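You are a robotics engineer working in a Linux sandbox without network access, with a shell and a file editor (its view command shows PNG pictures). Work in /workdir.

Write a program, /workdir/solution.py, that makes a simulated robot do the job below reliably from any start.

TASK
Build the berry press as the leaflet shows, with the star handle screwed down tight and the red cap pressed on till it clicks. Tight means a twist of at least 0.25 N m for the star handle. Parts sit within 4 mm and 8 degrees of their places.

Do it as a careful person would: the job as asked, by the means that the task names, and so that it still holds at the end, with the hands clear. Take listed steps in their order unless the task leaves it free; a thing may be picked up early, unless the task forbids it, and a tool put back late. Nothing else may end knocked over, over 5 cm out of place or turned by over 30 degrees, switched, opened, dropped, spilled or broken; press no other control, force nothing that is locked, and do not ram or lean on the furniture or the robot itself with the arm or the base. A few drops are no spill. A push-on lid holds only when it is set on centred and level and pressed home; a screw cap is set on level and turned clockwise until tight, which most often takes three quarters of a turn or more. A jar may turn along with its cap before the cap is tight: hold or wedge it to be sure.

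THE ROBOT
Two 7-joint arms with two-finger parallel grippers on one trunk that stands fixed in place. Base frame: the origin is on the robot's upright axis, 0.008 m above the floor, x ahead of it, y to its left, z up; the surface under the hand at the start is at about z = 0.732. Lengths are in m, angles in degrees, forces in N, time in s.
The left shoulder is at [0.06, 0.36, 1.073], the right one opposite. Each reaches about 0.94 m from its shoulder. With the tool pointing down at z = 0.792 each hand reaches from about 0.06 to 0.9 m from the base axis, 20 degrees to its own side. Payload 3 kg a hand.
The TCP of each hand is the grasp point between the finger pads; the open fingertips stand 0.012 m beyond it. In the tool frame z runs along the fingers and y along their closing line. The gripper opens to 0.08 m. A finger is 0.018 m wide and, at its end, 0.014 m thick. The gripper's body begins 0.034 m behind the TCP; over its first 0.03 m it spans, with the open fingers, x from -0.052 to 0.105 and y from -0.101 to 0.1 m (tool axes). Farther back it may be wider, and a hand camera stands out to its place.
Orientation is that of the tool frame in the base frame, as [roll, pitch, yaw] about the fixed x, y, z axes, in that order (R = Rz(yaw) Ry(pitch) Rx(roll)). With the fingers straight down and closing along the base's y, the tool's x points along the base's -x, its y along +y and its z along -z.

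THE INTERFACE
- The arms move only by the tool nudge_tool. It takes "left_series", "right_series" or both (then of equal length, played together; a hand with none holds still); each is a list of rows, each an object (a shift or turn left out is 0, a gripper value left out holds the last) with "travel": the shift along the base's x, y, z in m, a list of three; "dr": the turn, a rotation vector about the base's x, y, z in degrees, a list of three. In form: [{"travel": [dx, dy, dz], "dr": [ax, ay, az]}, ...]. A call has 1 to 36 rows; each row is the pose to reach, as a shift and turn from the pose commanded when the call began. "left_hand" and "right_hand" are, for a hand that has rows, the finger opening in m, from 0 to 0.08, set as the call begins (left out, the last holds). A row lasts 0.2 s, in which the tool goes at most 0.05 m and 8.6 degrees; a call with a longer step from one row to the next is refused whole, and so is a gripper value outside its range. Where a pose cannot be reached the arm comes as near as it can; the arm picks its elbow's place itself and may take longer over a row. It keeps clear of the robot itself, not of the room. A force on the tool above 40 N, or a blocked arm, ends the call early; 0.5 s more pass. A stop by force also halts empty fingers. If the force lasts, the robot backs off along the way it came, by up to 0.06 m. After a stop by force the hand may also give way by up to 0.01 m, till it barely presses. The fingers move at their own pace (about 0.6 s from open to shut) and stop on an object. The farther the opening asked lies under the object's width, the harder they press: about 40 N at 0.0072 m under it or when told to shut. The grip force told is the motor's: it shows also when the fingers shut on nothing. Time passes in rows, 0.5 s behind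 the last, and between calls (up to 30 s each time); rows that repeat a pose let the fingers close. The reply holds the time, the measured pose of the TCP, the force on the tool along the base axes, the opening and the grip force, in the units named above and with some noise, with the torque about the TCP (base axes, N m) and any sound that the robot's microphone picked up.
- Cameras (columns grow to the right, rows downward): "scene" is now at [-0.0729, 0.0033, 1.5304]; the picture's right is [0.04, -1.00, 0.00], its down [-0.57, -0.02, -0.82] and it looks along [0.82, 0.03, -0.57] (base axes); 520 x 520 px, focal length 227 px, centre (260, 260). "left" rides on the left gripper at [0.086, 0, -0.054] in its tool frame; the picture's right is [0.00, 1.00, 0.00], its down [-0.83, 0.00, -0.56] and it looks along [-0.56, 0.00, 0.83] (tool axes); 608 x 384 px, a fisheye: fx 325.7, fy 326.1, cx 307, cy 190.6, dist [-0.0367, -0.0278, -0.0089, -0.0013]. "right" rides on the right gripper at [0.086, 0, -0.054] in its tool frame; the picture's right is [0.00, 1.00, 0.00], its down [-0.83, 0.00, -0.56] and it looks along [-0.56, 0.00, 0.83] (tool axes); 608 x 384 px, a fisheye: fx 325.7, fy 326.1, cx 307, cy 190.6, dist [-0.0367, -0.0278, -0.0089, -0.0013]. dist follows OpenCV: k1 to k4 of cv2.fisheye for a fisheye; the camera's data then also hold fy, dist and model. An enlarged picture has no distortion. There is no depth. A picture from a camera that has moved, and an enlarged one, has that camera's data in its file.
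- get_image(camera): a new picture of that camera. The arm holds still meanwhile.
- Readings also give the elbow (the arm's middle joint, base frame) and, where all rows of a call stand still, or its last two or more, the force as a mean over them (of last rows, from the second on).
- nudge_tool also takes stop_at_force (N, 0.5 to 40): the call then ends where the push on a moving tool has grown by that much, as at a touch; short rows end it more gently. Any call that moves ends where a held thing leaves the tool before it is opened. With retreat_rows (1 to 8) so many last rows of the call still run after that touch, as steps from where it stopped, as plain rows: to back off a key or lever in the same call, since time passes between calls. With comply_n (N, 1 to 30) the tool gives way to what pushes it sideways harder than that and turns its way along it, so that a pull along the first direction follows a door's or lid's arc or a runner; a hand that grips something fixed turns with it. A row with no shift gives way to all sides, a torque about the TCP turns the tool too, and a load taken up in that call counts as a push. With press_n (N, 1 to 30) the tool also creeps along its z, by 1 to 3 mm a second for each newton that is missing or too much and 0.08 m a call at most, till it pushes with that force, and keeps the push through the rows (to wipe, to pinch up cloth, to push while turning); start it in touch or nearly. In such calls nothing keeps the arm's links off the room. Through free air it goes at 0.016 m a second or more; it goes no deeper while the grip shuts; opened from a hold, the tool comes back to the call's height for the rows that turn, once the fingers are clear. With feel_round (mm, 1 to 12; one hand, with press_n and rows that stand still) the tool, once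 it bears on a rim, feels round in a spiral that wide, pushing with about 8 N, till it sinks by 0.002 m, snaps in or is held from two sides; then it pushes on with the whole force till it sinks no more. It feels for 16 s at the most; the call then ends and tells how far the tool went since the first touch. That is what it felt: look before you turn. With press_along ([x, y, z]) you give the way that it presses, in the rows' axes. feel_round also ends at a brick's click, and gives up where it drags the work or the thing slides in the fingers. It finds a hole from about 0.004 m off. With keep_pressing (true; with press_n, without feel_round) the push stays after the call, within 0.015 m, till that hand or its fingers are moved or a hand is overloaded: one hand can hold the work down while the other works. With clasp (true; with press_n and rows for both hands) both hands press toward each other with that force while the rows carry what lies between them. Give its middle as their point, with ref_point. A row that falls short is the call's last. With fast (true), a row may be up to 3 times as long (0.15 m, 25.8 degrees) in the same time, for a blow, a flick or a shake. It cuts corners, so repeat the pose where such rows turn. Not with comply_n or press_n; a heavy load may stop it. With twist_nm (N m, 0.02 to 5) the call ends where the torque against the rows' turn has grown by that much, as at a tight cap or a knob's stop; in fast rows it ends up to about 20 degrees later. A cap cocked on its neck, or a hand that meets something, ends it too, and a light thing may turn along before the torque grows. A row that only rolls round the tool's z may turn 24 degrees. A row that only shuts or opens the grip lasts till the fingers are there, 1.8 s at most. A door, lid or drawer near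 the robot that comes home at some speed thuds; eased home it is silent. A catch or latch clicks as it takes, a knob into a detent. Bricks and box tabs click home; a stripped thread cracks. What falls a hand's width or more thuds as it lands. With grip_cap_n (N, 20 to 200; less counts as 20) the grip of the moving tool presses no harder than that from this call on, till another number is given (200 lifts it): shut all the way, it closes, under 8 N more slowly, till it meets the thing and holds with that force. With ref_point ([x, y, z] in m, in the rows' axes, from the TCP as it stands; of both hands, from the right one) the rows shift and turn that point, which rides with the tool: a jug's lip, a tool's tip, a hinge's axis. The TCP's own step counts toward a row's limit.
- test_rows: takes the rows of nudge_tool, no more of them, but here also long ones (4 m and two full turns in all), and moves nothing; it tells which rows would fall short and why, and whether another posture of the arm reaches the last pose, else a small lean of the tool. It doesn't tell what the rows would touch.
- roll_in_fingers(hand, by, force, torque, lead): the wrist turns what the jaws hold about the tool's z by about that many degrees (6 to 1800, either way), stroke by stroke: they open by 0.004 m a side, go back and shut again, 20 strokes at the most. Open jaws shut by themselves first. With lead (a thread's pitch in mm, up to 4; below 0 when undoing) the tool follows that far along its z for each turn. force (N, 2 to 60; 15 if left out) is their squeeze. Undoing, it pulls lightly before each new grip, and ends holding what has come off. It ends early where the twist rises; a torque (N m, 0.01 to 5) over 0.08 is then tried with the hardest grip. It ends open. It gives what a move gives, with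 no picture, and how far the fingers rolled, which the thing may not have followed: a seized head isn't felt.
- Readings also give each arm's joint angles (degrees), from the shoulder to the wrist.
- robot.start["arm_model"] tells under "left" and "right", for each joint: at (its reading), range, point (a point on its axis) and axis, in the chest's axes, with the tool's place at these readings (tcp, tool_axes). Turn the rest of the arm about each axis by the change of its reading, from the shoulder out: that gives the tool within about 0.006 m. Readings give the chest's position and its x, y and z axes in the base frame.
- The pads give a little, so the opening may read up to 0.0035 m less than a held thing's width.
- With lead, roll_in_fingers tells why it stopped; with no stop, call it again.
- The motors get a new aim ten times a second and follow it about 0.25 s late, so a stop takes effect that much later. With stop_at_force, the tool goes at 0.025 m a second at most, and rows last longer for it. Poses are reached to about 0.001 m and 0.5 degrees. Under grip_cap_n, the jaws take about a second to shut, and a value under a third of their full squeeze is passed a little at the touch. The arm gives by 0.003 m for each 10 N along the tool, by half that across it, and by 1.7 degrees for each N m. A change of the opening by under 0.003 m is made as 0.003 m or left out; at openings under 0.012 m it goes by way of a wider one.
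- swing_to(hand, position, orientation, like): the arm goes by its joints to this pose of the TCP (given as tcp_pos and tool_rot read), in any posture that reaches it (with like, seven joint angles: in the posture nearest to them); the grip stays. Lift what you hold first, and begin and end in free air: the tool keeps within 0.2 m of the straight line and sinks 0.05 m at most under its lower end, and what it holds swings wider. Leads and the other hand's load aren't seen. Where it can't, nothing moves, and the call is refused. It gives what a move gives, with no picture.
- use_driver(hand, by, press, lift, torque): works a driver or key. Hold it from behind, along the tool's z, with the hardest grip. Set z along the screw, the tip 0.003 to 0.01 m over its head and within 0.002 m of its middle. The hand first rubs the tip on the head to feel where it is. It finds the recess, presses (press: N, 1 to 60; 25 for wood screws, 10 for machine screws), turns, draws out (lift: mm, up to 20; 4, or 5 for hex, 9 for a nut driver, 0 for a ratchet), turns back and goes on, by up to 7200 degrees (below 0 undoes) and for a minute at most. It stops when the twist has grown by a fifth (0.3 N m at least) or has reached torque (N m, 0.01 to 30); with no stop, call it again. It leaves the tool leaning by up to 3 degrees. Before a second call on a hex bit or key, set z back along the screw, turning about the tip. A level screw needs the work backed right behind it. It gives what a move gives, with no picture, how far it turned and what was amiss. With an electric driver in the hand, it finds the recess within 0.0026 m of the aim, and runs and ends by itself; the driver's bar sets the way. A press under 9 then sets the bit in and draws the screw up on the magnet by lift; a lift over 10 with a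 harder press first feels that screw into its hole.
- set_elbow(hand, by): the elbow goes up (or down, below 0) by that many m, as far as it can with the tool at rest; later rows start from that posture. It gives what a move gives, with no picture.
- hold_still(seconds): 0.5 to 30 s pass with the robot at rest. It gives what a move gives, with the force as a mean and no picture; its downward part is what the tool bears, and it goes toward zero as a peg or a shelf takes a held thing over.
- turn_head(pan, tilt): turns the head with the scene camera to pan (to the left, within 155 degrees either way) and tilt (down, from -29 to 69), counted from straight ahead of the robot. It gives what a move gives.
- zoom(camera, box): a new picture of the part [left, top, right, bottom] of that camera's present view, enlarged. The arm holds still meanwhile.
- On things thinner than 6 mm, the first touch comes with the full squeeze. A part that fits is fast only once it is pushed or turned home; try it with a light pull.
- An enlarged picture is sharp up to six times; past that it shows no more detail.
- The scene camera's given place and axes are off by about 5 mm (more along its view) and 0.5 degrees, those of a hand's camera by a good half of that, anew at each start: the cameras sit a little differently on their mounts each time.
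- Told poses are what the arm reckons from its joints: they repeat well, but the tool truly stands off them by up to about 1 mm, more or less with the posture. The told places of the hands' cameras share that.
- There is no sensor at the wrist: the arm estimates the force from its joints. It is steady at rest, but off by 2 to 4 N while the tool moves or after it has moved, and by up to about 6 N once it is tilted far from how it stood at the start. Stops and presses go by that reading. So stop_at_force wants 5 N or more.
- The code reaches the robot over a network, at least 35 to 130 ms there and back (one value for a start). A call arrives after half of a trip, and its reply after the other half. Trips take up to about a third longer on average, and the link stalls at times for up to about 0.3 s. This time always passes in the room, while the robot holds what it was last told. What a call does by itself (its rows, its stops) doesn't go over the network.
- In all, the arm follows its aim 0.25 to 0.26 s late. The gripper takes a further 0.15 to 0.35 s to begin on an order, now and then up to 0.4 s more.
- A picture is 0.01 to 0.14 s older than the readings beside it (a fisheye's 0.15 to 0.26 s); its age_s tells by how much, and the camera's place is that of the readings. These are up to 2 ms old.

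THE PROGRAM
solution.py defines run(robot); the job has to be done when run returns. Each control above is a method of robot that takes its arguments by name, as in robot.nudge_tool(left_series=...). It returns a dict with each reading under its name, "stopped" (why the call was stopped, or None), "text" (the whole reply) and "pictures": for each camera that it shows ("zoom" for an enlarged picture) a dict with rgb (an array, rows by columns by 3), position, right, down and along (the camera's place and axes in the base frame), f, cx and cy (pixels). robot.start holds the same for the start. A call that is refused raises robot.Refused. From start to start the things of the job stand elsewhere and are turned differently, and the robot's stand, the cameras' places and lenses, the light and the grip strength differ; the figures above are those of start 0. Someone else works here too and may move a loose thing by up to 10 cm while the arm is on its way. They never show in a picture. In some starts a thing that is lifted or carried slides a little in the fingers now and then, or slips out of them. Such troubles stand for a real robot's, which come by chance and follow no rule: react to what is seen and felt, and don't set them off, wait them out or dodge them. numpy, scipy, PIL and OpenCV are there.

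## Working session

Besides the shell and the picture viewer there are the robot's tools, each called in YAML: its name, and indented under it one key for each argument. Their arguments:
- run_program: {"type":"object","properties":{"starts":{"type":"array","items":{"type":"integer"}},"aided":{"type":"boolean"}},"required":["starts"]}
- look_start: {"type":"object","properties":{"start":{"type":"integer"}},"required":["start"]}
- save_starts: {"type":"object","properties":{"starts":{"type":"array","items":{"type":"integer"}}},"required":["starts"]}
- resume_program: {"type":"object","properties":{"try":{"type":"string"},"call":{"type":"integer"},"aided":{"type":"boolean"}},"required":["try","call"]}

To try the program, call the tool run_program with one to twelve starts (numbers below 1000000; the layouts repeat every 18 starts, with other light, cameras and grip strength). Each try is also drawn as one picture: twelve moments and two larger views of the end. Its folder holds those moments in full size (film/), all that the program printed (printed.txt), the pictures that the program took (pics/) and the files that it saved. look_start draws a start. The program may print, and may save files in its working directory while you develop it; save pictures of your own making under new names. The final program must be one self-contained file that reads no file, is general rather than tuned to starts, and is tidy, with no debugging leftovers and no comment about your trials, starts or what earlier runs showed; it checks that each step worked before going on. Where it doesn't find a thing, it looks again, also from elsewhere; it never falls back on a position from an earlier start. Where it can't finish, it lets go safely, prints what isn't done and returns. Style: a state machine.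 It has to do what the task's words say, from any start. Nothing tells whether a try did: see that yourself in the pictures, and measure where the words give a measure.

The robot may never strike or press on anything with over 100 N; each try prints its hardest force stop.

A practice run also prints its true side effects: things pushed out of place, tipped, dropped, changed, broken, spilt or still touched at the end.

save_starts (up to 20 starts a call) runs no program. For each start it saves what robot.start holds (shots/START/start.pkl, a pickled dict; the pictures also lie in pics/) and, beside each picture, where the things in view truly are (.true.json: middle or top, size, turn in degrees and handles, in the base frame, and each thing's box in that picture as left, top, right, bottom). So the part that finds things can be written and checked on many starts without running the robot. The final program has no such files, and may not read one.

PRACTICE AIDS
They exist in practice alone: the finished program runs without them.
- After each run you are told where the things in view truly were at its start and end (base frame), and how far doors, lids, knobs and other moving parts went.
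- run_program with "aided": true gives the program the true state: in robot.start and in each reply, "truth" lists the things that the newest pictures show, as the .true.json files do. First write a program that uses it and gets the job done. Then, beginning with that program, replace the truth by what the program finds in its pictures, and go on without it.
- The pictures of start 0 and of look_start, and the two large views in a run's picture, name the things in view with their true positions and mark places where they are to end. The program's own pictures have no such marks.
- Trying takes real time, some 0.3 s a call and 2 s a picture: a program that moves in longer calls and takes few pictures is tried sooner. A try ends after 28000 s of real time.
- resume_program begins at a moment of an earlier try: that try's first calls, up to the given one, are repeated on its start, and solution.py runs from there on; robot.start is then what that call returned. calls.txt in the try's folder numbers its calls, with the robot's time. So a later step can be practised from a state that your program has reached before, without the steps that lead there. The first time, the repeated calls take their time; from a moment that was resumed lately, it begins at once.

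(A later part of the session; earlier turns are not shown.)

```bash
        s=f"      #{_n[0]} fit {n} v{len(views)} q{q:.2f} moved {d[0]@F*1000} {np.degrees(d[1]@F)} tilt {angle(t.pose[:3,2],UP):.0f}"
        if T:
            x=min(T,key=lambda x:norm(c-x['centre']));s+=f"/{x['tilt']} err {(c-x['centre'])*1000}"
        print(s)
    return q
_st=['']
def _wrap(name):
    f=getattr(Build,name)
    def g(s):
        _st[0]=name
        print(_t(),'#',_n[0],name.upper(),s.part.kind.name if s.part else '',s.arm.side[0],np.degrees(s.arm.joints).round().astype(int),'w',s.arm.opening,'cpu',round(time.process_time()),
              f'cost {s.grasp.cost:.2f} lift {s.grasp.lift*1000:.0f} hold {s.part.kind.holds.index(s.hold) if s.hold in s.part.kind.holds else -1}' if name in('pick','insert') else '')
        return f(s)
    g.__name__=name;setattr(Build,name,g)
for _k in 'survey calibrate arrange find approach pick carry insert inspect screw press finish recover give_up set_down settle'.split():
    if hasattr(Build,_k): _wrap(_k)
_mis=Scene.misfit
def _dmis(s,p):
    r=_mis(s,p);print('      misfit',np.array(r)*[1000,1000,1]);return r
Scene.misfit=_dmis
def run(robot):
    global _B
    _B=Build(robot)
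    try: _B.run()
    except Exception: print(traceback.format_exc())
    pickle.dump(_log,open('log.pkl','wb'))
    print(' '*2500)
E
cat > mk.sh <<'E'
#!/bin/sh
cd /workdir; cat src/[a-h]_*.py > solution.py; [ "$1" = final ] || cat dev/debug.py >> solution.py
python -c "import solution"; wc -l solution.py
E
chmod +x mk.sh; ./mk.sh
cat > dev/dry.py <<'E'
import pickle,glob,json,sys,time
for f in sorted(glob.glob('/workdir/src/[a-h]_*.py')): exec(compile(open(f).read(),f,'exec'))
np.set_printoptions(suppress=True,linewidth=200,precision=2)
class R: pass
def make(s):
    r=R();r.start=pickle.load(open(f'/workdir/shots/{s}/start.pkl','rb'));B=Build(r);S=B.scene
    tr=json.load(open(f'/workdir/shots/{s}/pics/000_scene.true.json'))['things'];T={t['name'].split()[-1]:t for t in tr}
    z0=T['pan']['foot_top_z'][0];S.pan.pose=shift(*T['pan']['centre'][:2],z0)@turn('z',T['pan']['yaw'])@shift(0,.012)
    c=np.mean([t['centre'] for t in tr if 'stave' in t['name']],0)
    S.bench.pose=S.rack.pose=P=shift(c[0],c[1],z0)@turn('z',(T['stave']['yaw']%180)-90)@shift(0,-.223)
    for p,h in zip(S.parts,HOLDERS): p.pose=P@shift(*h*MM,.045)@turn('z',90)
    for p,n in zip(S.parts[8:],'hoop plate block washer handle cap'.split()):
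        if n not in T: continue
        t=T[n];q=within(P,t['centre']);k=np.argmin(abs(abs(q[:2])-[.128,.39]));o=P[:3,k]*np.sign(q[k])
        p.pose=nudged(shift(*t['centre'])@turn('z',t['yaw']),spin=np.cross(UP,o)*np.radians(t['tilt']))
    def use(a): B.arm=a
    B.use=use
    return B,S
if __name__=='__main__':
  for s in sys.argv[1:]:
    B,S=make(s);t0=time.time();st=B.best_stand();d=change(S.pan.pose,st)
    o=f'{s:>3} {B.hardship([S.pan.pose,st])} {(d[0][:2]*1000).round()} {np.degrees(d[1][2]):.0f} {time.time()-t0:.0f}s |';S.pan.pose=st
    for p in S.parts:
        if p.pose is None: continue
        try:
            B.plan(p);p.seat,put=B.put_stance(B.arm,p,B.hold)
            o+=f' {B.arm.side[0]}{p.kind.holds.index(B.hold)}:{B.grasp.cost:.1f}/{put.cost-60*(put.lift-p.kind.proud-MM):.1f}/{put.lift*1000:.0f}'
        except Trouble as e: o+=' FAIL';p.seat=S.free_seats(p.kind)[0]
        p.pose=S.pan.pose@p.seat;p.mounted=True
    print(o,round(time.time()-t0),flush=True)
E
export OMP_NUM_THREADS=1 OPENBLAS_NUM_THREADS=1; python dev/dry.py 0 3 10 47 12 & python dev/dry.py 1 2 7 13 55; wait
```

```text
1405 solution.py
  1 [1.17 1.17] [0. 0.] 0 1s | r0:1.4/1.0/1 l0:1.6/1.2/1 FAIL l0:1.8/1.1/1 l0:2.0/0.8/1 l3:0.6/0.5/1 l0:1.8/1.4/1 l0:1.8/0.8/1 r0:0.7/0.9/32 r0:0.9/1.1/34 r0:0.4/1.0/5 r0:0.5/1.0/1 r0:0.3/1.0/9 l2:0.2/0.4/3 13
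  0 [1.71 1.71] [0. 0.] 0 2s | l0:0.6/1.0/1 r0:0.8/1.6/1 r0:0.7/0.7/1 r0:1.1/0.9/1 r0:0.7/0.8/1 r0:2.4/0.9/1 l0:0.5/0.7/1 l0:1.9/1.5/1 r2:0.4/0.7/32 r0:0.5/0.8/34 r0:0.2/0.8/5 r0:0.3/0.8/1 r0:0.2/0.5/9 l2:0.2/0.4/3 17
  3 [1.76 1.76] [0. 0.] 0 1s | r0:1.2/1.0/1 l0:2.0/0.8/1 l0:1.2/2.0/1 l0:2.1/0.9/1 l0:1.2/0.7/1 l3:0.6/0.5/1 l0:1.2/1.5/1 l0:1.9/0.8/1 r0:0.6/0.8/32 r0:0.4/1.0/34 r0:0.3/1.0/5 r0:0.4/0.9/1 r0:0.3/0.7/9 l3:0.4/0.3/3 12
  2 [1.54 1.54] [0. 0.] 0 3s | r0:0.6/1.6/1 r1:1.0/0.7/1 r0:0.7/2.1/1 r0:1.7/0.9/1 r0:1.2/1.0/1 l3:0.6/0.5/1 l0:0.8/1.6/1 l0:2.2/0.7/1 r2:0.4/0.7/32 r0:1.3/0.8/34 r0:0.2/0.8/5 r0:0.3/0.7/1 r3:0.2/0.2/9 l3:0.2/0.3/3 25
 10 [0.57 0.57] [0. 0.] 0 1s | l0:0.5/0.9/1 r0:1.2/0.7/1 l0:0.5/0.6/1 l0:2.2/0.6/1 l0:0.5/0.7/1 l0:1.9/0.6/1 l0:0.5/1.0/1 l0:1.9/0.7/1 l2:0.7/0.6/32 r0:0.3/0.8/34 r0:0.2/0.8/5 r0:0.2/0.7/1 r0:0.1/0.5/9 r5:0.9/0.6/3 20
  7 [ inf 0.99] [-86.  -6.] -15 4s | r0:0.9/0.6/1 r1:1.1/0.6/1 r1:1.1/1.3/5 r0:0.9/1.8/1 r0:0.7/0.6/1 r0:1.7/0.7/1 r0:0.9/1.7/1 l0:1.4/1.5/1 r2:0.4/0.6/32 r0:0.5/0.7/34 r0:0.3/0.7/5 r0:0.2/0.6/1 r0:0.2/0.4/9 l0:0.3/0.6/3 19
 47 [ inf 1.17] [-111.   25.] 0 1s | l0:1.5/0.9/1 l0:0.9/1.7/1 l0:2.0/1.5/1 l0:0.9/0.8/1 l3:0.6/0.5/1 l0:1.1/1.0/1 l0:2.2/0.7/1 l0:1.2/1.5/1 r0:1.0/0.8/32 r0:1.0/1.0/34 r0:0.5/0.9/5 l2:1.0/0.6/6 r2:0.2/0.4/9 FAIL 13
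 13 [2.06 0.65] [-83.  19.] 0 2s | l0:0.9/1.0/1 l0:2.1/0.7/1 l0:0.9/0.7/1 l0:2.1/0.7/1 l0:0.9/0.6/1 l0:2.0/1.0/1 l0:1.0/0.5/1 l0:1.8/0.8/1 l2:1.0/0.6/32 r0:0.5/1.0/34 r0:0.4/0.8/5 r0:0.2/0.8/1 r3:0.2/0.4/9 l3:0.2/0.2/3 11
 12 [1.91 0.49] [-84.  33.] 0 1s | l0:0.7/0.8/1 l0:2.4/0.6/1 l0:0.6/0.7/1 l0:2.6/0.7/1 l0:0.6/0.6/1 l3:0.5/0.6/1 l0:0.6/0.9/1 FAIL l2:0.8/0.6/32 r0:0.3/0.8/34 r0:0.3/0.8/5 FAIL r0:0.2/0.5/9 l3:0.2/0.3/3 11
 55 [1.8 1.8] [0. 0.] 0 2s | l0:2.0/1.3/1 l0:1.9/0.9/1 l0:1.8/2.0/1 l0:1.9/0.9/1 l0:1.8/0.8/1 l3:0.7/0.5/1 l0:2.1/1.4/1 l0:1.6/0.8/1 l2:1.0/0.7/32 r0:1.0/1.8/36 l0:0.5/0.8/5 l0:0.8/0.7/1 l0:1.1/0.5/9 l2:0.3/0.4/3 9
```

```bash
cd /workdir && wc -l src/*.py dev/*.py && cat mk.sh && cat src/a_head.py src/b_shapes.py src/c_parts.py
```

```text
   107 src/a_head.py
   129 src/b_shapes.py
   126 src/c_parts.py
   230 src/d_vision.py
    72 src/e_kin.py
   208 src/f_arm.py
   118 src/g_scene.py
   356 src/h_build.py
    57 dev/collect.py
    56 dev/data.py
    59 dev/debug.py
    30 dev/dry.py
    76 dev/kin.py
    69 dev/meas.py
    27 dev/meas2.py
    88 dev/mech.py
    92 dev/p0_head.py
   170 dev/t.py
     9 dev/t0.py
    11 dev/t1.py
    17 dev/t2.py
    36 dev/t3.py
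    28 dev/t4.py
  2171 total
#!/bin/sh
cd /workdir; cat src/[a-h]_*.py > solution.py; [ "$1" = final ] || cat dev/debug.py >> solution.py
python -c "import solution"; wc -l solution.py
"""Build the berry press: staves, hoop, plate, spacer, washer, star handle, cap.

Every part is known by its shape. The head camera finds it roughly and a hand
camera fits the shape to the picture's edges: where the part lies, how it sits
in the fingers, and whether it ended in its place. Grips and paths are chosen
against the arms' reach and a model of everything seen so far. The class Build
at the end is the state machine. Lengths are in m, angles in degrees, and poses
are 4 x 4 matrices in the base frame unless said otherwise.
"""
from dataclasses import dataclass
from functools import cache
from itertools import combinations, islice, product

import cv2
import numpy as np
from numpy.linalg import inv, norm
from scipy.spatial import ConvexHull, KDTree
from scipy.spatial.distance import cdist
from scipy.spatial.transform import Rotation

MM = 0.001
UP = np.array([0.0, 0.0, 1.0])


# --------------------------------------------------------------------- poses

def shift(x=0.0, y=0.0, z=0.0):
    pose = np.eye(4)
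    pose[:3, 3] = x, y, z
    return pose


def turn(axis, degrees):
    pose = np.eye(4)
    pose[:3, :3] = Rotation.from_euler(axis, degrees, degrees=True).as_matrix()
    return pose


def leaning(heading, lean):
    """A tool that points down and by `lean` towards the heading, its camera on that side."""
    return turn("z", heading) @ turn("y", -lean) @ turn("x", 180)


def carry(pose, points):
    """The points of a frame, seen from outside it."""
    return np.asarray(points) @ pose[:3, :3].T + pose[:3, 3]


def within(pose, points):
    """Outside points, seen from within a frame."""
    return (np.asarray(points) - pose[:3, 3]) @ pose[:3, :3]


def nudged(pose, travel=(0, 0, 0), spin=(0, 0, 0)):
    """The pose, shifted and spun (a rotation vector, radians) about its own origin."""
    result = pose.copy()
    result[:3, :3] = cv2.Rodrigues(np.array(spin, float))[0] @ pose[:3, :3]
    result[:3, 3] += travel
    return result


def raised(pose, height):
    return nudged(pose, UP * height)


def placed(pose, point):
    return nudged(pose, np.asarray(point) - pose[:3, 3])


def change(first, second):
    """The travel and spin that lead from one pose to another."""
    spin = Rotation.from_matrix(second[:3, :3] @ first[:3, :3].T).as_rotvec()
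    return second[:3, 3] - first[:3, 3], spin


def through(poses, step=0.04, degrees=7.5):
    """Evenly spaced poses along a path, after its first one."""
    legs = [change(first, second) for first, second in zip(poses, poses[1:])]
    lengths = [max(norm(travel) / step, np.degrees(norm(spin)) / degrees, 1e-6) for travel, spin in legs]
    marks = np.cumsum([0] + lengths)
    path = []
    for done in np.interp(spaced(0, marks[-1], 1)[1:], marks, range(len(poses))):
        leg = min(int(done), len(legs) - 1)
        path.append(nudged(poses[leg], *np.multiply(legs[leg], done - leg)))
    return path


def unit(vectors):
    return vectors / np.maximum(norm(vectors, axis=-1, keepdims=True), 1e-12)


def angle(first, second):
    return np.degrees(np.arccos(np.clip(unit(first) @ unit(second), -1, 1)))


def bearing(vector):
    return np.degrees(np.arctan2(vector[1], vector[0]))


def spaced(first, last, step):
    return np.linspace(first, last, int(np.ceil(norm(np.subtract(last, first)) / step)) + 1)


def lattice(*axes):
    return np.stack(np.meshgrid(*axes, indexing="ij"), -1).reshape(-1, len(axes))


# -------------------------------------------------------------------- shapes
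# Shapes are given in mm. An edge is a row of a point and the edge's direction there.

def line(first, last, step):
    count = max(1, round(norm(last - first) / step))
    parts = (np.arange(count)[:, None] + 0.5) / count
    return np.hstack([first + parts * (last - first), np.tile(unit(last - first), (count, 1))])


def circle(centre, radius, step):
    around = np.linspace(0, 2 * np.pi, max(8, round(2 * np.pi * radius / step)), endpoint=False)
    outward = np.stack([np.cos(around), np.sin(around), 0 * around], 1)
    return np.hstack([centre + radius * outward, np.cross(UP, outward)])


def polar(radius, degrees, height=0.0):
    return np.array([radius * np.cos(np.radians(degrees)), radius * np.sin(np.radians(degrees)), height])


class Tube:
    """An upright round solid, with a bore or a narrower top if wanted."""

    def __init__(self, outer, bottom, top, bore=0, crown=None, at=(0, 0, 0)):
        sizes = MM * np.array([outer, bottom, top, bore, crown or outer])
        self.outer, self.bottom, self.top, self.bore, self.crown = sizes
        self.at = MM * np.array(at)

    def radius(self, height):
        return self.outer + (self.crown - self.outer) * (height - self.bottom) / (self.top - self.bottom)

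    def gap(self, points):
        x, y, z = (points - self.at).T
        out = np.hypot(x, y)
        wall = np.maximum(out - self.radius(z), self.bore - out if self.bore else -np.inf)
        return np.maximum(wall, np.maximum(self.bottom - z, z - self.top))

    def edges(self, eye, step):
        ends = self.bottom + 0.1 * MM, self.top - 0.1 * MM
        found = [circle(self.at + UP * z, radius, step)
                 for z in ends for radius in (self.radius(z), self.bore) if radius]
        eye = eye - self.at
        aside = np.degrees(np.arccos(np.clip(self.radius(eye[2]) / max(norm(eye[:2]), MM), -1, 1)))
        for side in (aside, -aside) if 0 < aside < 180 else ():
            found.append(line(*(self.at + polar(self.radius(z), bearing(eye) + side, z) for z in ends), step))
        return np.vstack(found)

    def skin(self, step):
        heights = spaced(self.bottom, self.top, 1.5 * step)
        return np.vstack([circle(self.at + UP * z, self.radius(z), step)[:, :3] for z in heights])


class Block:
    """A convex solid, given by its corners."""

    def __init__(self, corners):
        corners = MM * np.vstack(corners)
        self.planes = np.unique(ConvexHull(corners).equations.round(7), axis=0)
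        faces = abs(corners @ self.planes[:, :3].T + self.planes[:, 3]) < 1e-6
        self.lines = [(corners[a], corners[b]) for a, b in combinations(range(len(corners)), 2)
                      if (faces[a] & faces[b]).sum() > 1]

    def gap(self, points):
        return (self.planes[:, :3] @ points.T + self.planes[:, 3:]).max(0)

    def edges(self, eye, step):
        return np.vstack([line(*ends, step) for ends in self.lines])

    def skin(self, step):
        return np.vstack([spaced(*ends, step) for ends in self.lines])


def box(xs, ys, zs):
    return Block(lattice(xs, ys, zs))


class Shape:
    """Solids joined into one, and marks: further straight edges on their surface."""

    def __init__(self, *solids, marks=()):
        self.solids, self.marks = solids, MM * np.array(marks)
        self.skin = np.vstack([solid.skin(4 * MM) for solid in solids])
        self.low, self.high = self.skin.min(0), self.skin.max(0)
        self.size = norm(self.high - self.low)
        self.step = min(MM + self.size / 80, 8 * MM)

    def gap(self, points, most=0.03):
        """How far the points lie outside the shape at least, counted up to `most`."""
        gaps = np.full(len(points), most)
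        near = ((points > self.low - most) & (points < self.high + most)).all(1)
        if near.any():
            gaps[near] = np.min([solid.gap(points[near]) for solid in self.solids], 0, initial=most)
        return gaps

    def hides(self, points, eye):
        """Which of the points the shape hides from an eye."""
        rays = unit(eye - points) + 1e-12
        walls = (np.stack([self.low - MM, self.high + MM])[:, None] - points) / rays
        first, last = walls.min(0).max(1), np.minimum(walls.max(0).min(1), norm(eye - points, axis=1) - 0.03)
        depths = np.r_[0, MM, np.arange(2.5 * MM, self.size, 2.5 * MM)] + np.maximum(first, 0)[:, None]
        which, step = np.nonzero(depths < last[:, None])
        inside = self.gap(points[which] + rays[which] * depths[which, step, None]) < -0.05 * MM
        return np.bincount(which[inside], minlength=len(points)) > 0

    def outline(self, eye, step):
        """The edges that an eye sees of the shape, evenly spaced as it sees them."""
        edges = np.vstack([solid.edges(eye, step) for solid in self.solids]
                          + [line(*ends, step) for ends in self.marks])
        lengths = norm(np.cross(edges[:, 3:], unit(eye - edges[:, :3])), axis=1)
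        edges = edges[np.diff(np.cumsum(lengths).round(), prepend=0) > 0]
        return edges[~self.hides(edges[:, :3], eye)]


@cache
def hand_shape(opening):
    """The gripper with its camera and wrist, in the tool frame, for an opening in whole mm."""
    fingers = []
    for side in (1, -1):
        def across(*offsets):
            return side * (opening / 2 + np.array(offsets))
        fingers += [box((-9, 9), across(0, 14), (-7, 12)),
                    Block([lattice((-9, 9), across(5, 15), [-7]), lattice((-11, 11), across(9, 26), (-20, -34))])]
    return Shape(*fingers,
                 box((-20, 20), (-103, 103), (-100, -34)),
                 box((-52, 0), (-18, 18), (-80, -40)),
                 box((74, 110), (-20, 20), (-87, -53)),
                 Block([lattice([26], (-8, 8), (-100, -88)), lattice([80], (-8, 8), (-80, -68))]),
                 Tube(34, -100, -45, crown=20), Tube(46, -135, -100), Tube(60, -290, -135))


# ------------------------------------------------------------------ the parts
# The pan's origin is the middle of its underside, that of every other part its centre.

@dataclass(eq=False)
class Thing:
    shape: Shape
    pose: np.ndarray = None

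    @property
    def place(self):
        return self.pose[:3, 3]

    @property
    def skin(self):
        return carry(self.pose, self.shape.skin)

    def gap(self, points, most=0.03):
        return self.shape.gap(within(self.pose, points), most)

    def hides(self, points, eye):
        return self.shape.hides(within(self.pose, points), within(self.pose, eye))


@dataclass(eq=False)
class Hold:
    tool: np.ndarray        # the tool's pose in the frame of the upright part
    width: float
    cost: float


@dataclass(eq=False)
class Kind:
    name: str
    shape: Shape
    turns: list             # the turns that leave it as it is
    holds: list
    rests: list             # the ways it can lie on a level top, upright first
    seats: list = ()        # where it belongs, in the pan's frame
    entry: float = 0.0      # from how far above its seat it is guided
    drop: float = 0.0       # from how far above its seat it may be let go
    proud: float = 0.0      # how far above its seat it stays till it is fastened
    clarity: float = 0.6    # the share of its edges that a picture has to bear out


@dataclass(eq=False)
class Part(Thing):
    kind: Kind = None
    seat: np.ndarray = None     # the seat that it was given
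    mounted: bool = False


def turns(count, either_way_up=False):
    flips = (0, 180) if either_way_up else (0,)
    return [turn("x", flip) @ turn("z", 360 * k / count) for flip in flips for k in range(count)]


def holds(width, point, heading, costs):
    """Holds across a width at a point (mm), one for each lean that has a cost."""
    return [Hold(shift(*MM * np.array(point)) @ leaning(heading, lean), width * MM, cost)
            for lean, cost in costs.items()]


def rests(height, tipped=(0, 0), headings=(0,)):
    return [shift(z=height * MM) @ turn("xyz", (*tipped, heading)) for heading in headings]


SLOT = np.array([[41, -15, 30], [51, -15, 30], [51, 15, 30], [41, 15, 30]])
SPOUT_AND_POSTS = Shape(
    Block([lattice((-12, 12), [-82], (10, 24)), lattice((-7, 7), [-108], (10, 20))]),
    *(Tube(4.2, 12, 66, at=polar(59.6, 22.5 + 90 * k)) for k in range(4)))
STAVE_CORNERS = np.vstack([lattice((-4.5, 4.5), (-14.5, 14.5), (-41.2, 41.2)),
                           lattice((-2.6, 2.6), (-12.5, 12.5), (-45, 45))])
# At these leans the spindle passes between the gripper's body and its camera.
ROUND_SPINDLE = {46: 0, 54: 0.4}
ANY_LEAN = {**ROUND_SPINDLE, 22: 0.3, 0: 0.3}

PAN = Kind(
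    "pan",
    Shape(Tube(83.8, 11, 24, bore=78.8), Tube(79.5, 0, 12, crown=83.5), *SPOUT_AND_POSTS.solids,
          Block([polar(59.3, 22.5 + 45 * k, z) for k in range(8) for z in (12, 30)]),
          Tube(5.7, 30, 141), Tube(4.2, 140, 168), Tube(4.2, 168, 170, crown=2.8),
          marks=[carry(pose, SLOT[[side - 1, side]]) for pose in turns(8) for side in range(4)]),
    turns(24), holds(11.4, (0, 0, 90), 0, {48: 0}), rests(0, headings=(0, 15, 30)), clarity=0.5)
STAVE = Kind(
    "stave", Shape(Block(STAVE_CORNERS)), turns(2, True),
    holds(9, (0, 0, 38), 90, {**ROUND_SPINDLE, -46: 1.5})
    + holds(29, (-11, 0, 36), 180, {-35: 2, -50: 2, -65: 2}) + holds(29, (-9, 0, 36), 0, {70: 2.5}),
    rests(4.5, (0, 90), range(0, 180, 9)) + rests(14.5, (90, 0), range(0, 180, 12)),
    [pose @ shift(0.046, 0, 0.057) for pose in turns(8)], entry=0.018, drop=0.012, clarity=0.55)
HOOP = Kind(
    "hoop", Shape(Tube(57.4, -9, 9, bore=54.5)), turns(24, True),
    holds(4.4, (0, -56, 11), 0, ROUND_SPINDLE) + holds(4.4, (0, 56, 11), 0, ROUND_SPINDLE),
    rests(9), [shift(z=0.075)], entry=0.036, drop=0.034)
PLATE = Kind(
    "pressing plate", Shape(Tube(39, -18, -8.8, bore=6.5), Tube(14, -8.8, 21, bore=6.5)), turns(24),
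    holds(28, (0, 0, 14), 0, ROUND_SPINDLE),
    rests(21), [shift(z=0.051)], entry=0.140, drop=0.07)
SPACER = Kind(
    "spacer", Shape(Tube(22.8, -21.7, 21.7, bore=6.7)), turns(24, True),
    holds(46, (0, 0, 15), 0, {**ROUND_SPINDLE, -46: 1.5}),
    rests(22) + rests(23, (0, 90), range(0, 180, 15)), [shift(z=0.094)], entry=0.098, drop=0.02)
WASHER = Kind(
    "washer", Shape(Tube(14.7, -5, 5, bore=7.4)), turns(24, True),
    holds(30, (0, 0, 10.5), 0, {**ROUND_SPINDLE, 22: 0.3}) + holds(30, (0, 0, 8), 0, {0: 0.3}),
    rests(5) + rests(15, (0, 90), range(0, 180, 15)), [shift(z=0.121)], entry=0.054, drop=0.025)
HANDLE = Kind(
    "star handle",
    Shape(Tube(20.7, -11, 12, bore=6.4), *(Tube(7.2, -8, 12, crown=6.4, at=polar(19.4, 60 * k)) for k in range(6))),
    turns(6, True), holds(48, (0, 0, 6), 0, ANY_LEAN),
    rests(12, headings=(0, 20, 40)) + rests(24, (90, 0), range(0, 180, 15)),
    [shift(z=0.138)], entry=0.044, drop=0.016, proud=0.008, clarity=0.42)
CAP = Kind(
    "red cap", Shape(Tube(9, -10, 6, bore=5), Tube(9, 6, 10, crown=4.8)), turns(24),
    holds(18, (0, 0, 8), 0, ANY_LEAN) + holds(18, (-6.5, 0, 3), 180, {-35: 1.5, -50: 1.5, -65: 1.5}),
    rests(10) + rests(9, (0, 90), range(0, 360, 20)), [shift(z=0.168)], entry=0.012, drop=0.005, proud=0.002)

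# The board's origin is the middle of its top, with x to the back and the rack on the left.
BOARD = box((-128, 128), (-390, 390), (-9, 0))
TABLE = box((-700, 500), (-900, 900), (-400, -9))
LEAFLET_ROOM = Block([lattice((132, 400), (-560, 20), [-9]), lattice((225, 400), (-560, 20), [262])])
BENCH = Shape(BOARD, TABLE, LEAFLET_ROOM)
HOLDERS = lattice(145 + 52 * np.arange(4), (-50, 50))[:, ::-1]
RACK = Shape(*(box((x - 22, x + 22), (y - 10, y + 10), (0, 14)) for x, y in HOLDERS))
BOARD_WITH_STAVES = Shape(BOARD, *(Block(carry(shift(x, y, 45) @ turn("z", 90), STAVE_CORNERS)) for x, y in HOLDERS))
```

```bash
cd /workdir && cat src/d_vision.py src/e_kin.py
```

```text
# -------------------------------------------------------------------- seeing

DIRECTIONS = 12


class View:
    """The edges in one picture, and the camera that took it.

    The mount's pose is how far the camera truly stands off its told place.
    """

    def __init__(self, picture, mount, hand=None):
        self.mount, self.hand, self.rgb = mount, hand, picture["rgb"]
        self.told = shift(*picture["position"])
        axes = np.array([picture[axis] for axis in ("right", "down", "along")])
        self.told[:3, :3] = Rotation.from_matrix(axes.T).as_matrix()
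        self.focal = np.array([picture["f"], picture.get("fy", picture["f"])])
        self.centre = np.array([picture["cx"], picture["cy"]]) - 0.5
        self.bend = picture.get("dist")
        self.corner = np.array(self.rgb.shape[1::-1]) - 1
        self.index(*self.find_edges())

    def find_edges(self):
        """The pixels on sharp edges (shadows have soft ones), and each edge's slant."""
        image = cv2.GaussianBlur(self.rgb.astype(np.float32), (0, 0), 0.9)
        gain = 25 / np.sqrt(cv2.blur(image, (15, 15)) + 15)
        across, down = ((cv2.Sobel(image, -1, *order) * gain).astype(np.int16) for order in ((1, 0), (0, 1)))
        steepness = np.hypot(across, down).max(2)
        least = max(2.5 * np.median(steepness), 18)
        sharp = steepness > 1.8 * cv2.erode(steepness, np.ones((5, 5)))
        rows, columns = np.nonzero(sharp * cv2.Canny(across, down, least, 1.7 * least, L2gradient=True))
        slopes = across[rows, columns] + 1j * down[rows, columns]
        return np.stack([columns, rows], 1), np.angle(-(slopes ** 2).sum(1)) / 2

    def index(self, spots, slants):
        """Keep edges for lookup: in a tree, and as a map of distances for each direction."""
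        self.spots, self.slants, self.tree = spots, slants, KDTree(self.features(spots, slants))
        self.distances = np.ones((DIRECTIONS, *self.rgb.shape[:2]), np.uint8)
        for number, layer in enumerate(self.distances):
            columns, rows = spots[np.cos(2 * (slants - np.pi * number / DIRECTIONS)) > 0.83].T
            layer[rows, columns] = 0
            layer[:] = cv2.convertScaleAbs(np.minimum(cv2.distanceTransform(layer, cv2.DIST_L2, 3), 99), alpha=4)
            layer[[0, -1]] = layer[:, [0, -1]] = 255

    def ignore(self, things):
        """Drop the edges that known things account for."""
        known = np.zeros(self.rgb.shape[:2], np.uint8)
        for thing in things:
            for solid in thing.shape.solids:
                points = carry(thing.pose, solid.skin(4 * MM))
                pixels = self.project(points[self.shows(points)]).round().astype(np.int32)
                if len(pixels):
                    cv2.fillConvexPoly(known, cv2.convexHull(pixels), 1)
        kept = cv2.dilate(known, np.ones((5, 5)))[self.spots[:, 1], self.spots[:, 0]] == 0
        self.index(self.spots[kept], self.slants[kept])

    @staticmethod
    def features(pixels, slants):
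        return np.column_stack([pixels, 3 * np.cos(2 * slants), 3 * np.sin(2 * slants)])

    @property
    def pose(self):
        return self.told @ self.mount.pose

    @property
    def eye(self):
        return self.pose[:3, 3]

    def scale(self, point):
        """Pixels to the metre at a point."""
        return self.focal[0] / norm(point - self.eye, axis=-1)

    def project(self, points):
        points = within(self.pose, points)
        if self.bend is None:
            return points[..., :2] / points[..., 2:] * self.focal + self.centre
        out = np.hypot(points[..., :1], points[..., 1:2]) + 1e-12
        off = np.minimum(np.arctan2(out, points[..., 2:]), 1.2)
        return points[..., :2] * (off / out * np.polyval([*self.bend[::-1], 1], off * off)) * self.focal + self.centre

    def shows(self, points):
        pixels = self.project(points)
        return ((pixels > 3) & (pixels < self.corner - 3)).all(1) & (angle(points - self.eye, self.pose[:3, 2]) < 57)

    def edges(self, thing, others):
        """The edges of a thing that the picture should show, in the thing's frame."""
        edges = thing.shape.outline(within(thing.pose, self.eye), thing.shape.step)
        points = carry(thing.pose, edges[:, :3])
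        shown = self.shows(points)
        for other in [*others, self.hand]:
            if other not in (thing, None):
                shown[shown] = ~other.hides(points[shown], self.eye)
        return edges[shown]

    def draw(self, edges, poses):
        """Where the edges come to lie in the picture for each pose, and their slants."""
        turned = poses[:, :3, :3].transpose(0, 2, 1)
        points = edges[:, :3] @ turned + poses[:, None, :3, 3]
        pixels = self.project(points)
        along = self.project(points + 0.1 * MM * edges[:, 3:] @ turned) - pixels
        return pixels, np.arctan2(along[..., 1], along[..., 0])

    def likeness(self, edges, poses, slack):
        """For each pose, the share of the edges that lie on the picture's, give or take the slack."""
        if not len(edges):
            return np.zeros(len(poses))
        pixels, slants = self.draw(edges[::len(edges) // 120 + 1], poses)
        columns, rows = np.clip(pixels + 0.5, 0, self.corner).astype(int).T
        layers = np.rint(slants.T * (DIRECTIONS / np.pi)).astype(int) % DIRECTIONS
        worth = np.exp(-(np.arange(256) / 4 / (1 + slack * self.scale(poses[0, :3, 3]))) ** 2)
        return worth[self.distances[layers, rows, columns]].mean(0)

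    def misses(self, edges, pose, slack):
        """The edges' points that have a match, their miss in pixels, and how a shift would change it."""
        (pixels,), (slants,) = self.draw(edges, pose[None])
        points = carry(pose, edges[:, :3])
        far, nearest = self.tree.query(self.features(pixels, slants))
        found = far < 1.2 + slack * self.scale(points)
        points, pixels = points[found], pixels[found]
        normals = np.stack([-np.sin(slants), np.cos(slants)], 1)[found]
        moved = (self.project(points[:, None] + 1e-5 * np.eye(3)) - pixels[:, None]) / 1e-5
        return points, ((self.spots[nearest[found]] - pixels) * normals).sum(1), (moved @ normals[..., None])[..., 0]


class Doubt:
    """How far a thing may be off its pose: in mm along and degrees about the axes of a frame."""

    def __init__(self, thing, travel, spin, frame=None):
        self.thing, self.start, self.off = thing, thing.pose, np.zeros(6)
        self.frame = shift(*thing.place) if frame is None else frame
        self.spread = np.r_[np.multiply(travel, [MM] * 3), np.radians(spin) * np.ones(3)]

    def poses(self, offs):
        steps = offs * self.spread
        motions = np.tile(np.eye(4), (len(steps), 1, 1))
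        motions[:, :3, :3], motions[:, :3, 3] = Rotation.from_rotvec(steps[:, 3:]).as_matrix(), steps[:, :3]
        return self.frame @ motions @ inv(self.frame) @ self.start

    def settle(self, off):
        self.off, self.thing.pose = off, self.poses(off[None])[0]

    def slopes(self, frame, points, pulls):
        pulls = pulls @ frame[:3, :3]
        return np.hstack([pulls, np.cross(within(frame, points), pulls)]) * self.spread


def scatter(doubt, views, others):
    """Try many poses within the doubt, ever closer round the best ones."""
    chance, thing = np.random.default_rng(0), doubt.thing
    reach = doubt.spread[:3].max() + doubt.spread[3:].max() * thing.shape.size / 4
    best, width = np.zeros((30, 6)), 1.0
    while width == 1 or width * reach > 0.8 * MM:
        offs = np.vstack([best, np.repeat(best, 20, 0) + width * chance.normal(size=(600, 6))])
        poses = doubt.poses(offs)
        scores = np.mean([view.likeness(view.edges(thing, others), poses, width * reach / 4) for view in views], 0)
        best = offs[np.argsort(0.002 * (offs ** 2).sum(1) - scores)[:30]]
        doubt.settle(best[0])
        width *= 0.6


def refine(doubts, views, others):
    """Least squares on the edges, for things and camera mounts alike."""
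    mounts = [view.mount for view in views]
    pairs = [(view, doubt.thing) for view in views for doubt in doubts if doubt.thing not in mounts]
    for count, slack in enumerate(MM * np.array([2, 1.5, 1, 1, 0.7, 0.7, 0.5, 0.5])):
        if count % 4 == 0:
            outlines = [view.edges(thing, others) for view, thing in pairs]
        slopes, wanted = [np.eye(6 * len(doubts))], [-doubt.off for doubt in doubts]
        for (view, thing), edges in zip(pairs, outlines):
            points, misses, pulls = view.misses(edges, thing.pose, slack)
            weights = 4 / np.sqrt(len(edges) + 20) / np.hypot(1, 2 * misses / (1 + slack * view.scale(points)))
            pulls = pulls * weights[:, None]
            slopes.append(np.hstack([doubt.slopes(doubt.frame, points, pulls) if doubt.thing is thing
                                     else doubt.slopes(view.pose, points, -pulls) * (doubt.thing is view.mount)
                                     for doubt in doubts]))
            wanted.append(misses * weights)
        steps = np.linalg.lstsq(np.vstack(slopes), np.concatenate(wanted))[0]
        for doubt, step in zip(doubts, steps.reshape(-1, 6)):
            doubt.settle(doubt.off + step)


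def agreement(thing, views, others):
    """The share of a thing's edges that the pictures bear out; the worst picture counts."""
    shares = []
    for view in views:
        edges = view.edges(thing, others)
        shares.append(len(view.misses(edges, thing.pose, 0.5 * MM)[0]) / max(len(edges), 40))
    return min(shares)


def fit(doubt, views, others):
    """Move a thing to where the pictures show it, and tell how well they do."""
    scatter(doubt, views, others)
    refine([doubt], views, others)
    return agreement(doubt.thing, views, others)


def calibrate(thing, views, others):
    """Find an upright thing and the cameras' mounts together, from views all round it."""
    mounts = list(dict.fromkeys(view.mount for view in views))
    slopes, wanted = [0.1 * np.eye(3 * len(mounts), 3 * len(mounts) + 3)], [np.zeros(3 * len(mounts))]
    for view in views:
        fit(Doubt(thing, 7, (0.01, 0.01, 2)), [view], others)
        slopes.append(np.hstack([-view.pose[:3, :3] * (mount is view.mount) for mount in mounts] + [np.eye(3)]))
        wanted.append(thing.place)
    *offsets, place = np.linalg.lstsq(np.vstack(slopes), np.concatenate(wanted))[0].reshape(-1, 3)
    thing.pose = placed(thing.pose, place)
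    for mount, offset in zip(mounts, offsets):
        mount.pose = mount.pose @ shift(*offset)
    refine([Doubt(thing, 5, (0.01, 0.01, 2))] + [Doubt(mount, 4, 0.4) for mount in mounts], views, others)
    return agreement(thing, views, others)


def likely_poses(view, shape, rests, spots, count):
    """The most promising poses for a shape that lies in one of its rests on one of the spots."""
    poses, scores = [], []
    cells = np.unique(np.floor(spots[:, :2] / 0.2), axis=0, return_inverse=True)[1]
    for rest, cell in product(rests, np.unique(cells)):
        batch = np.tile(rest, (np.sum(cells == cell), 1, 1))
        batch[:, :3, 3] += spots[cells == cell]
        edges = shape.outline(within(batch.mean(0), view.eye), 2 * shape.step)
        poses.append(batch)
        scores.append(view.likeness(edges, batch, 2 * MM + shape.size / 100))
    poses, scores = np.vstack(poses), np.concatenate(scores)
    for _ in range(count):
        best = poses[scores.argmax()]
        yield best
        scores[norm((poses - best)[:, :2, 3], axis=1) < 0.015] = -1


# ---------------------------------------------------------------- kinematics

class Linkage:
    """One arm's joints, for many postures at once. Angles are in radians here.

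    The ranges are narrowed to postures with the elbow well bent and the wrist not flipped.
    """

    SEEDS = np.radians([[0, 30, 0, 90, 0, 60, 0], [0, 40, 0, 130, 0, -25, 0]])

    def __init__(self, model, chest):
        self.rest = np.radians(model["at"])
        self.low, self.high = np.radians(model["range"]).T
        self.low[3:6] = np.radians([44, -125, -30])
        self.high[4] = np.radians(125)
        self.points = carry(chest, model["point"])
        self.axes = unit(np.array(model["axis"]) @ chest[:3, :3].T)
        self.tool = shift(*model["tcp"])
        self.tool[:3, :3] = Rotation.from_matrix(np.array(model["tool_axes"]).T).as_matrix()
        self.tool = chest @ self.tool
        self.shoulder = self.points[0]

    def forward(self, joints):
        """The tool's poses, and a point on each joint's axis with that axis."""
        frame = np.tile(np.eye(4), (len(joints), 1, 1))
        points, axes = [], []
        for point, axis, turned in zip(self.points, self.axes, (joints - self.rest).T):
            points.append(frame[:, :3, :3] @ point + frame[:, :3, 3])
            axes.append(frame[:, :3, :3] @ axis)
            step = np.tile(np.eye(4), (len(joints), 1, 1))
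            step[:, :3, :3] = Rotation.from_rotvec(turned[:, None] * axis).as_matrix()
            step[:, :3, 3] = point - step[:, :3, :3] @ point
            frame = frame @ step
        return frame @ self.tool, np.stack(points, 1), np.stack(axes, 1)

    def solve(self, poses, near=None):
        """Postures for the poses, and their strain (infinite where out of reach)."""
        seeds = self.SEEDS if near is None else near[None]
        joints = np.tile(seeds, (len(poses), 1))
        poses = np.repeat(poses, len(seeds), 0)
        if near is None:
            joints[:, 0] = np.radians(bearing((poses[:, :3, 3] - self.shoulder).T)) * self.axes[0, 2]
        middle, half = (self.high + self.low) / 2, (self.high - self.low) / 2
        for count in range(32):
            tool, points, axes = self.forward(joints)
            miss = np.hstack([(poses - tool)[:, :3, 3], 0.3 * (poses - tool)[:, :3, 2]])
            slope = np.concatenate([np.cross(axes, tool[:, None, :3, 3] - points),
                                    0.3 * np.cross(axes, tool[:, None, :3, 2])], 2)
            ease = -0.2 * ((joints - middle) / half) ** 5 - joints * [0, 0, 0.3, 0, 0, 0, 0]
            ease *= (count < 24) * np.array([1, 1, 1, 1, 1, 1, 0])
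            wanted = miss - np.einsum("nji,nj->ni", slope, ease)
            square = slope.transpose(0, 2, 1) @ slope + np.eye(6) * (1e-2 if count < 8 else 1e-4)
            step = ease + (slope @ np.linalg.solve(square, wanted[..., None]))[..., 0]
            step /= np.maximum(1, abs(step).max(1, keepdims=True) / 0.4)
            joints = np.clip(joints + step, self.low, self.high)
        tool, _, axes = self.forward(joints)
        have, want = tool[:, :3, 0], poses[:, :3, 0]
        joints[:, 6] += np.arctan2((np.cross(have, want) * axes[:, 6]).sum(1), (have * want).sum(1))
        joints[:, 6] = (joints[:, 6] - middle[6] + np.pi) % (2 * np.pi) + middle[6] - np.pi
        room = np.degrees(np.minimum(joints - self.low, self.high - joints))
        strain = 2 * np.exp(-room / 14).sum(1) + 0.3 * joints[:, 2] ** 2 + 0.2 * joints[:, 4] ** 2
        strain[(norm(miss, axis=1) > MM) | (room[:, 6] < 6)] = np.inf
        better = np.arange(0, len(poses), len(seeds)) + strain.reshape(-1, len(seeds)).argmin(1)
        return joints[better], strain[better]

    def forearm(self, joints):
        """The centres of balls of FOREARM_RADIUS that cover the forearm in one posture."""
        _, (points,), (axes,) = self.forward(joints[None])
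        back, inward = unit(points[3] - points[5]), axes[5] * self.axes[0, 2]
        return points[5] + lattice((0, 0.07, 0.14, 0.21), (0, 0.065)) @ np.stack([back, inward])
```

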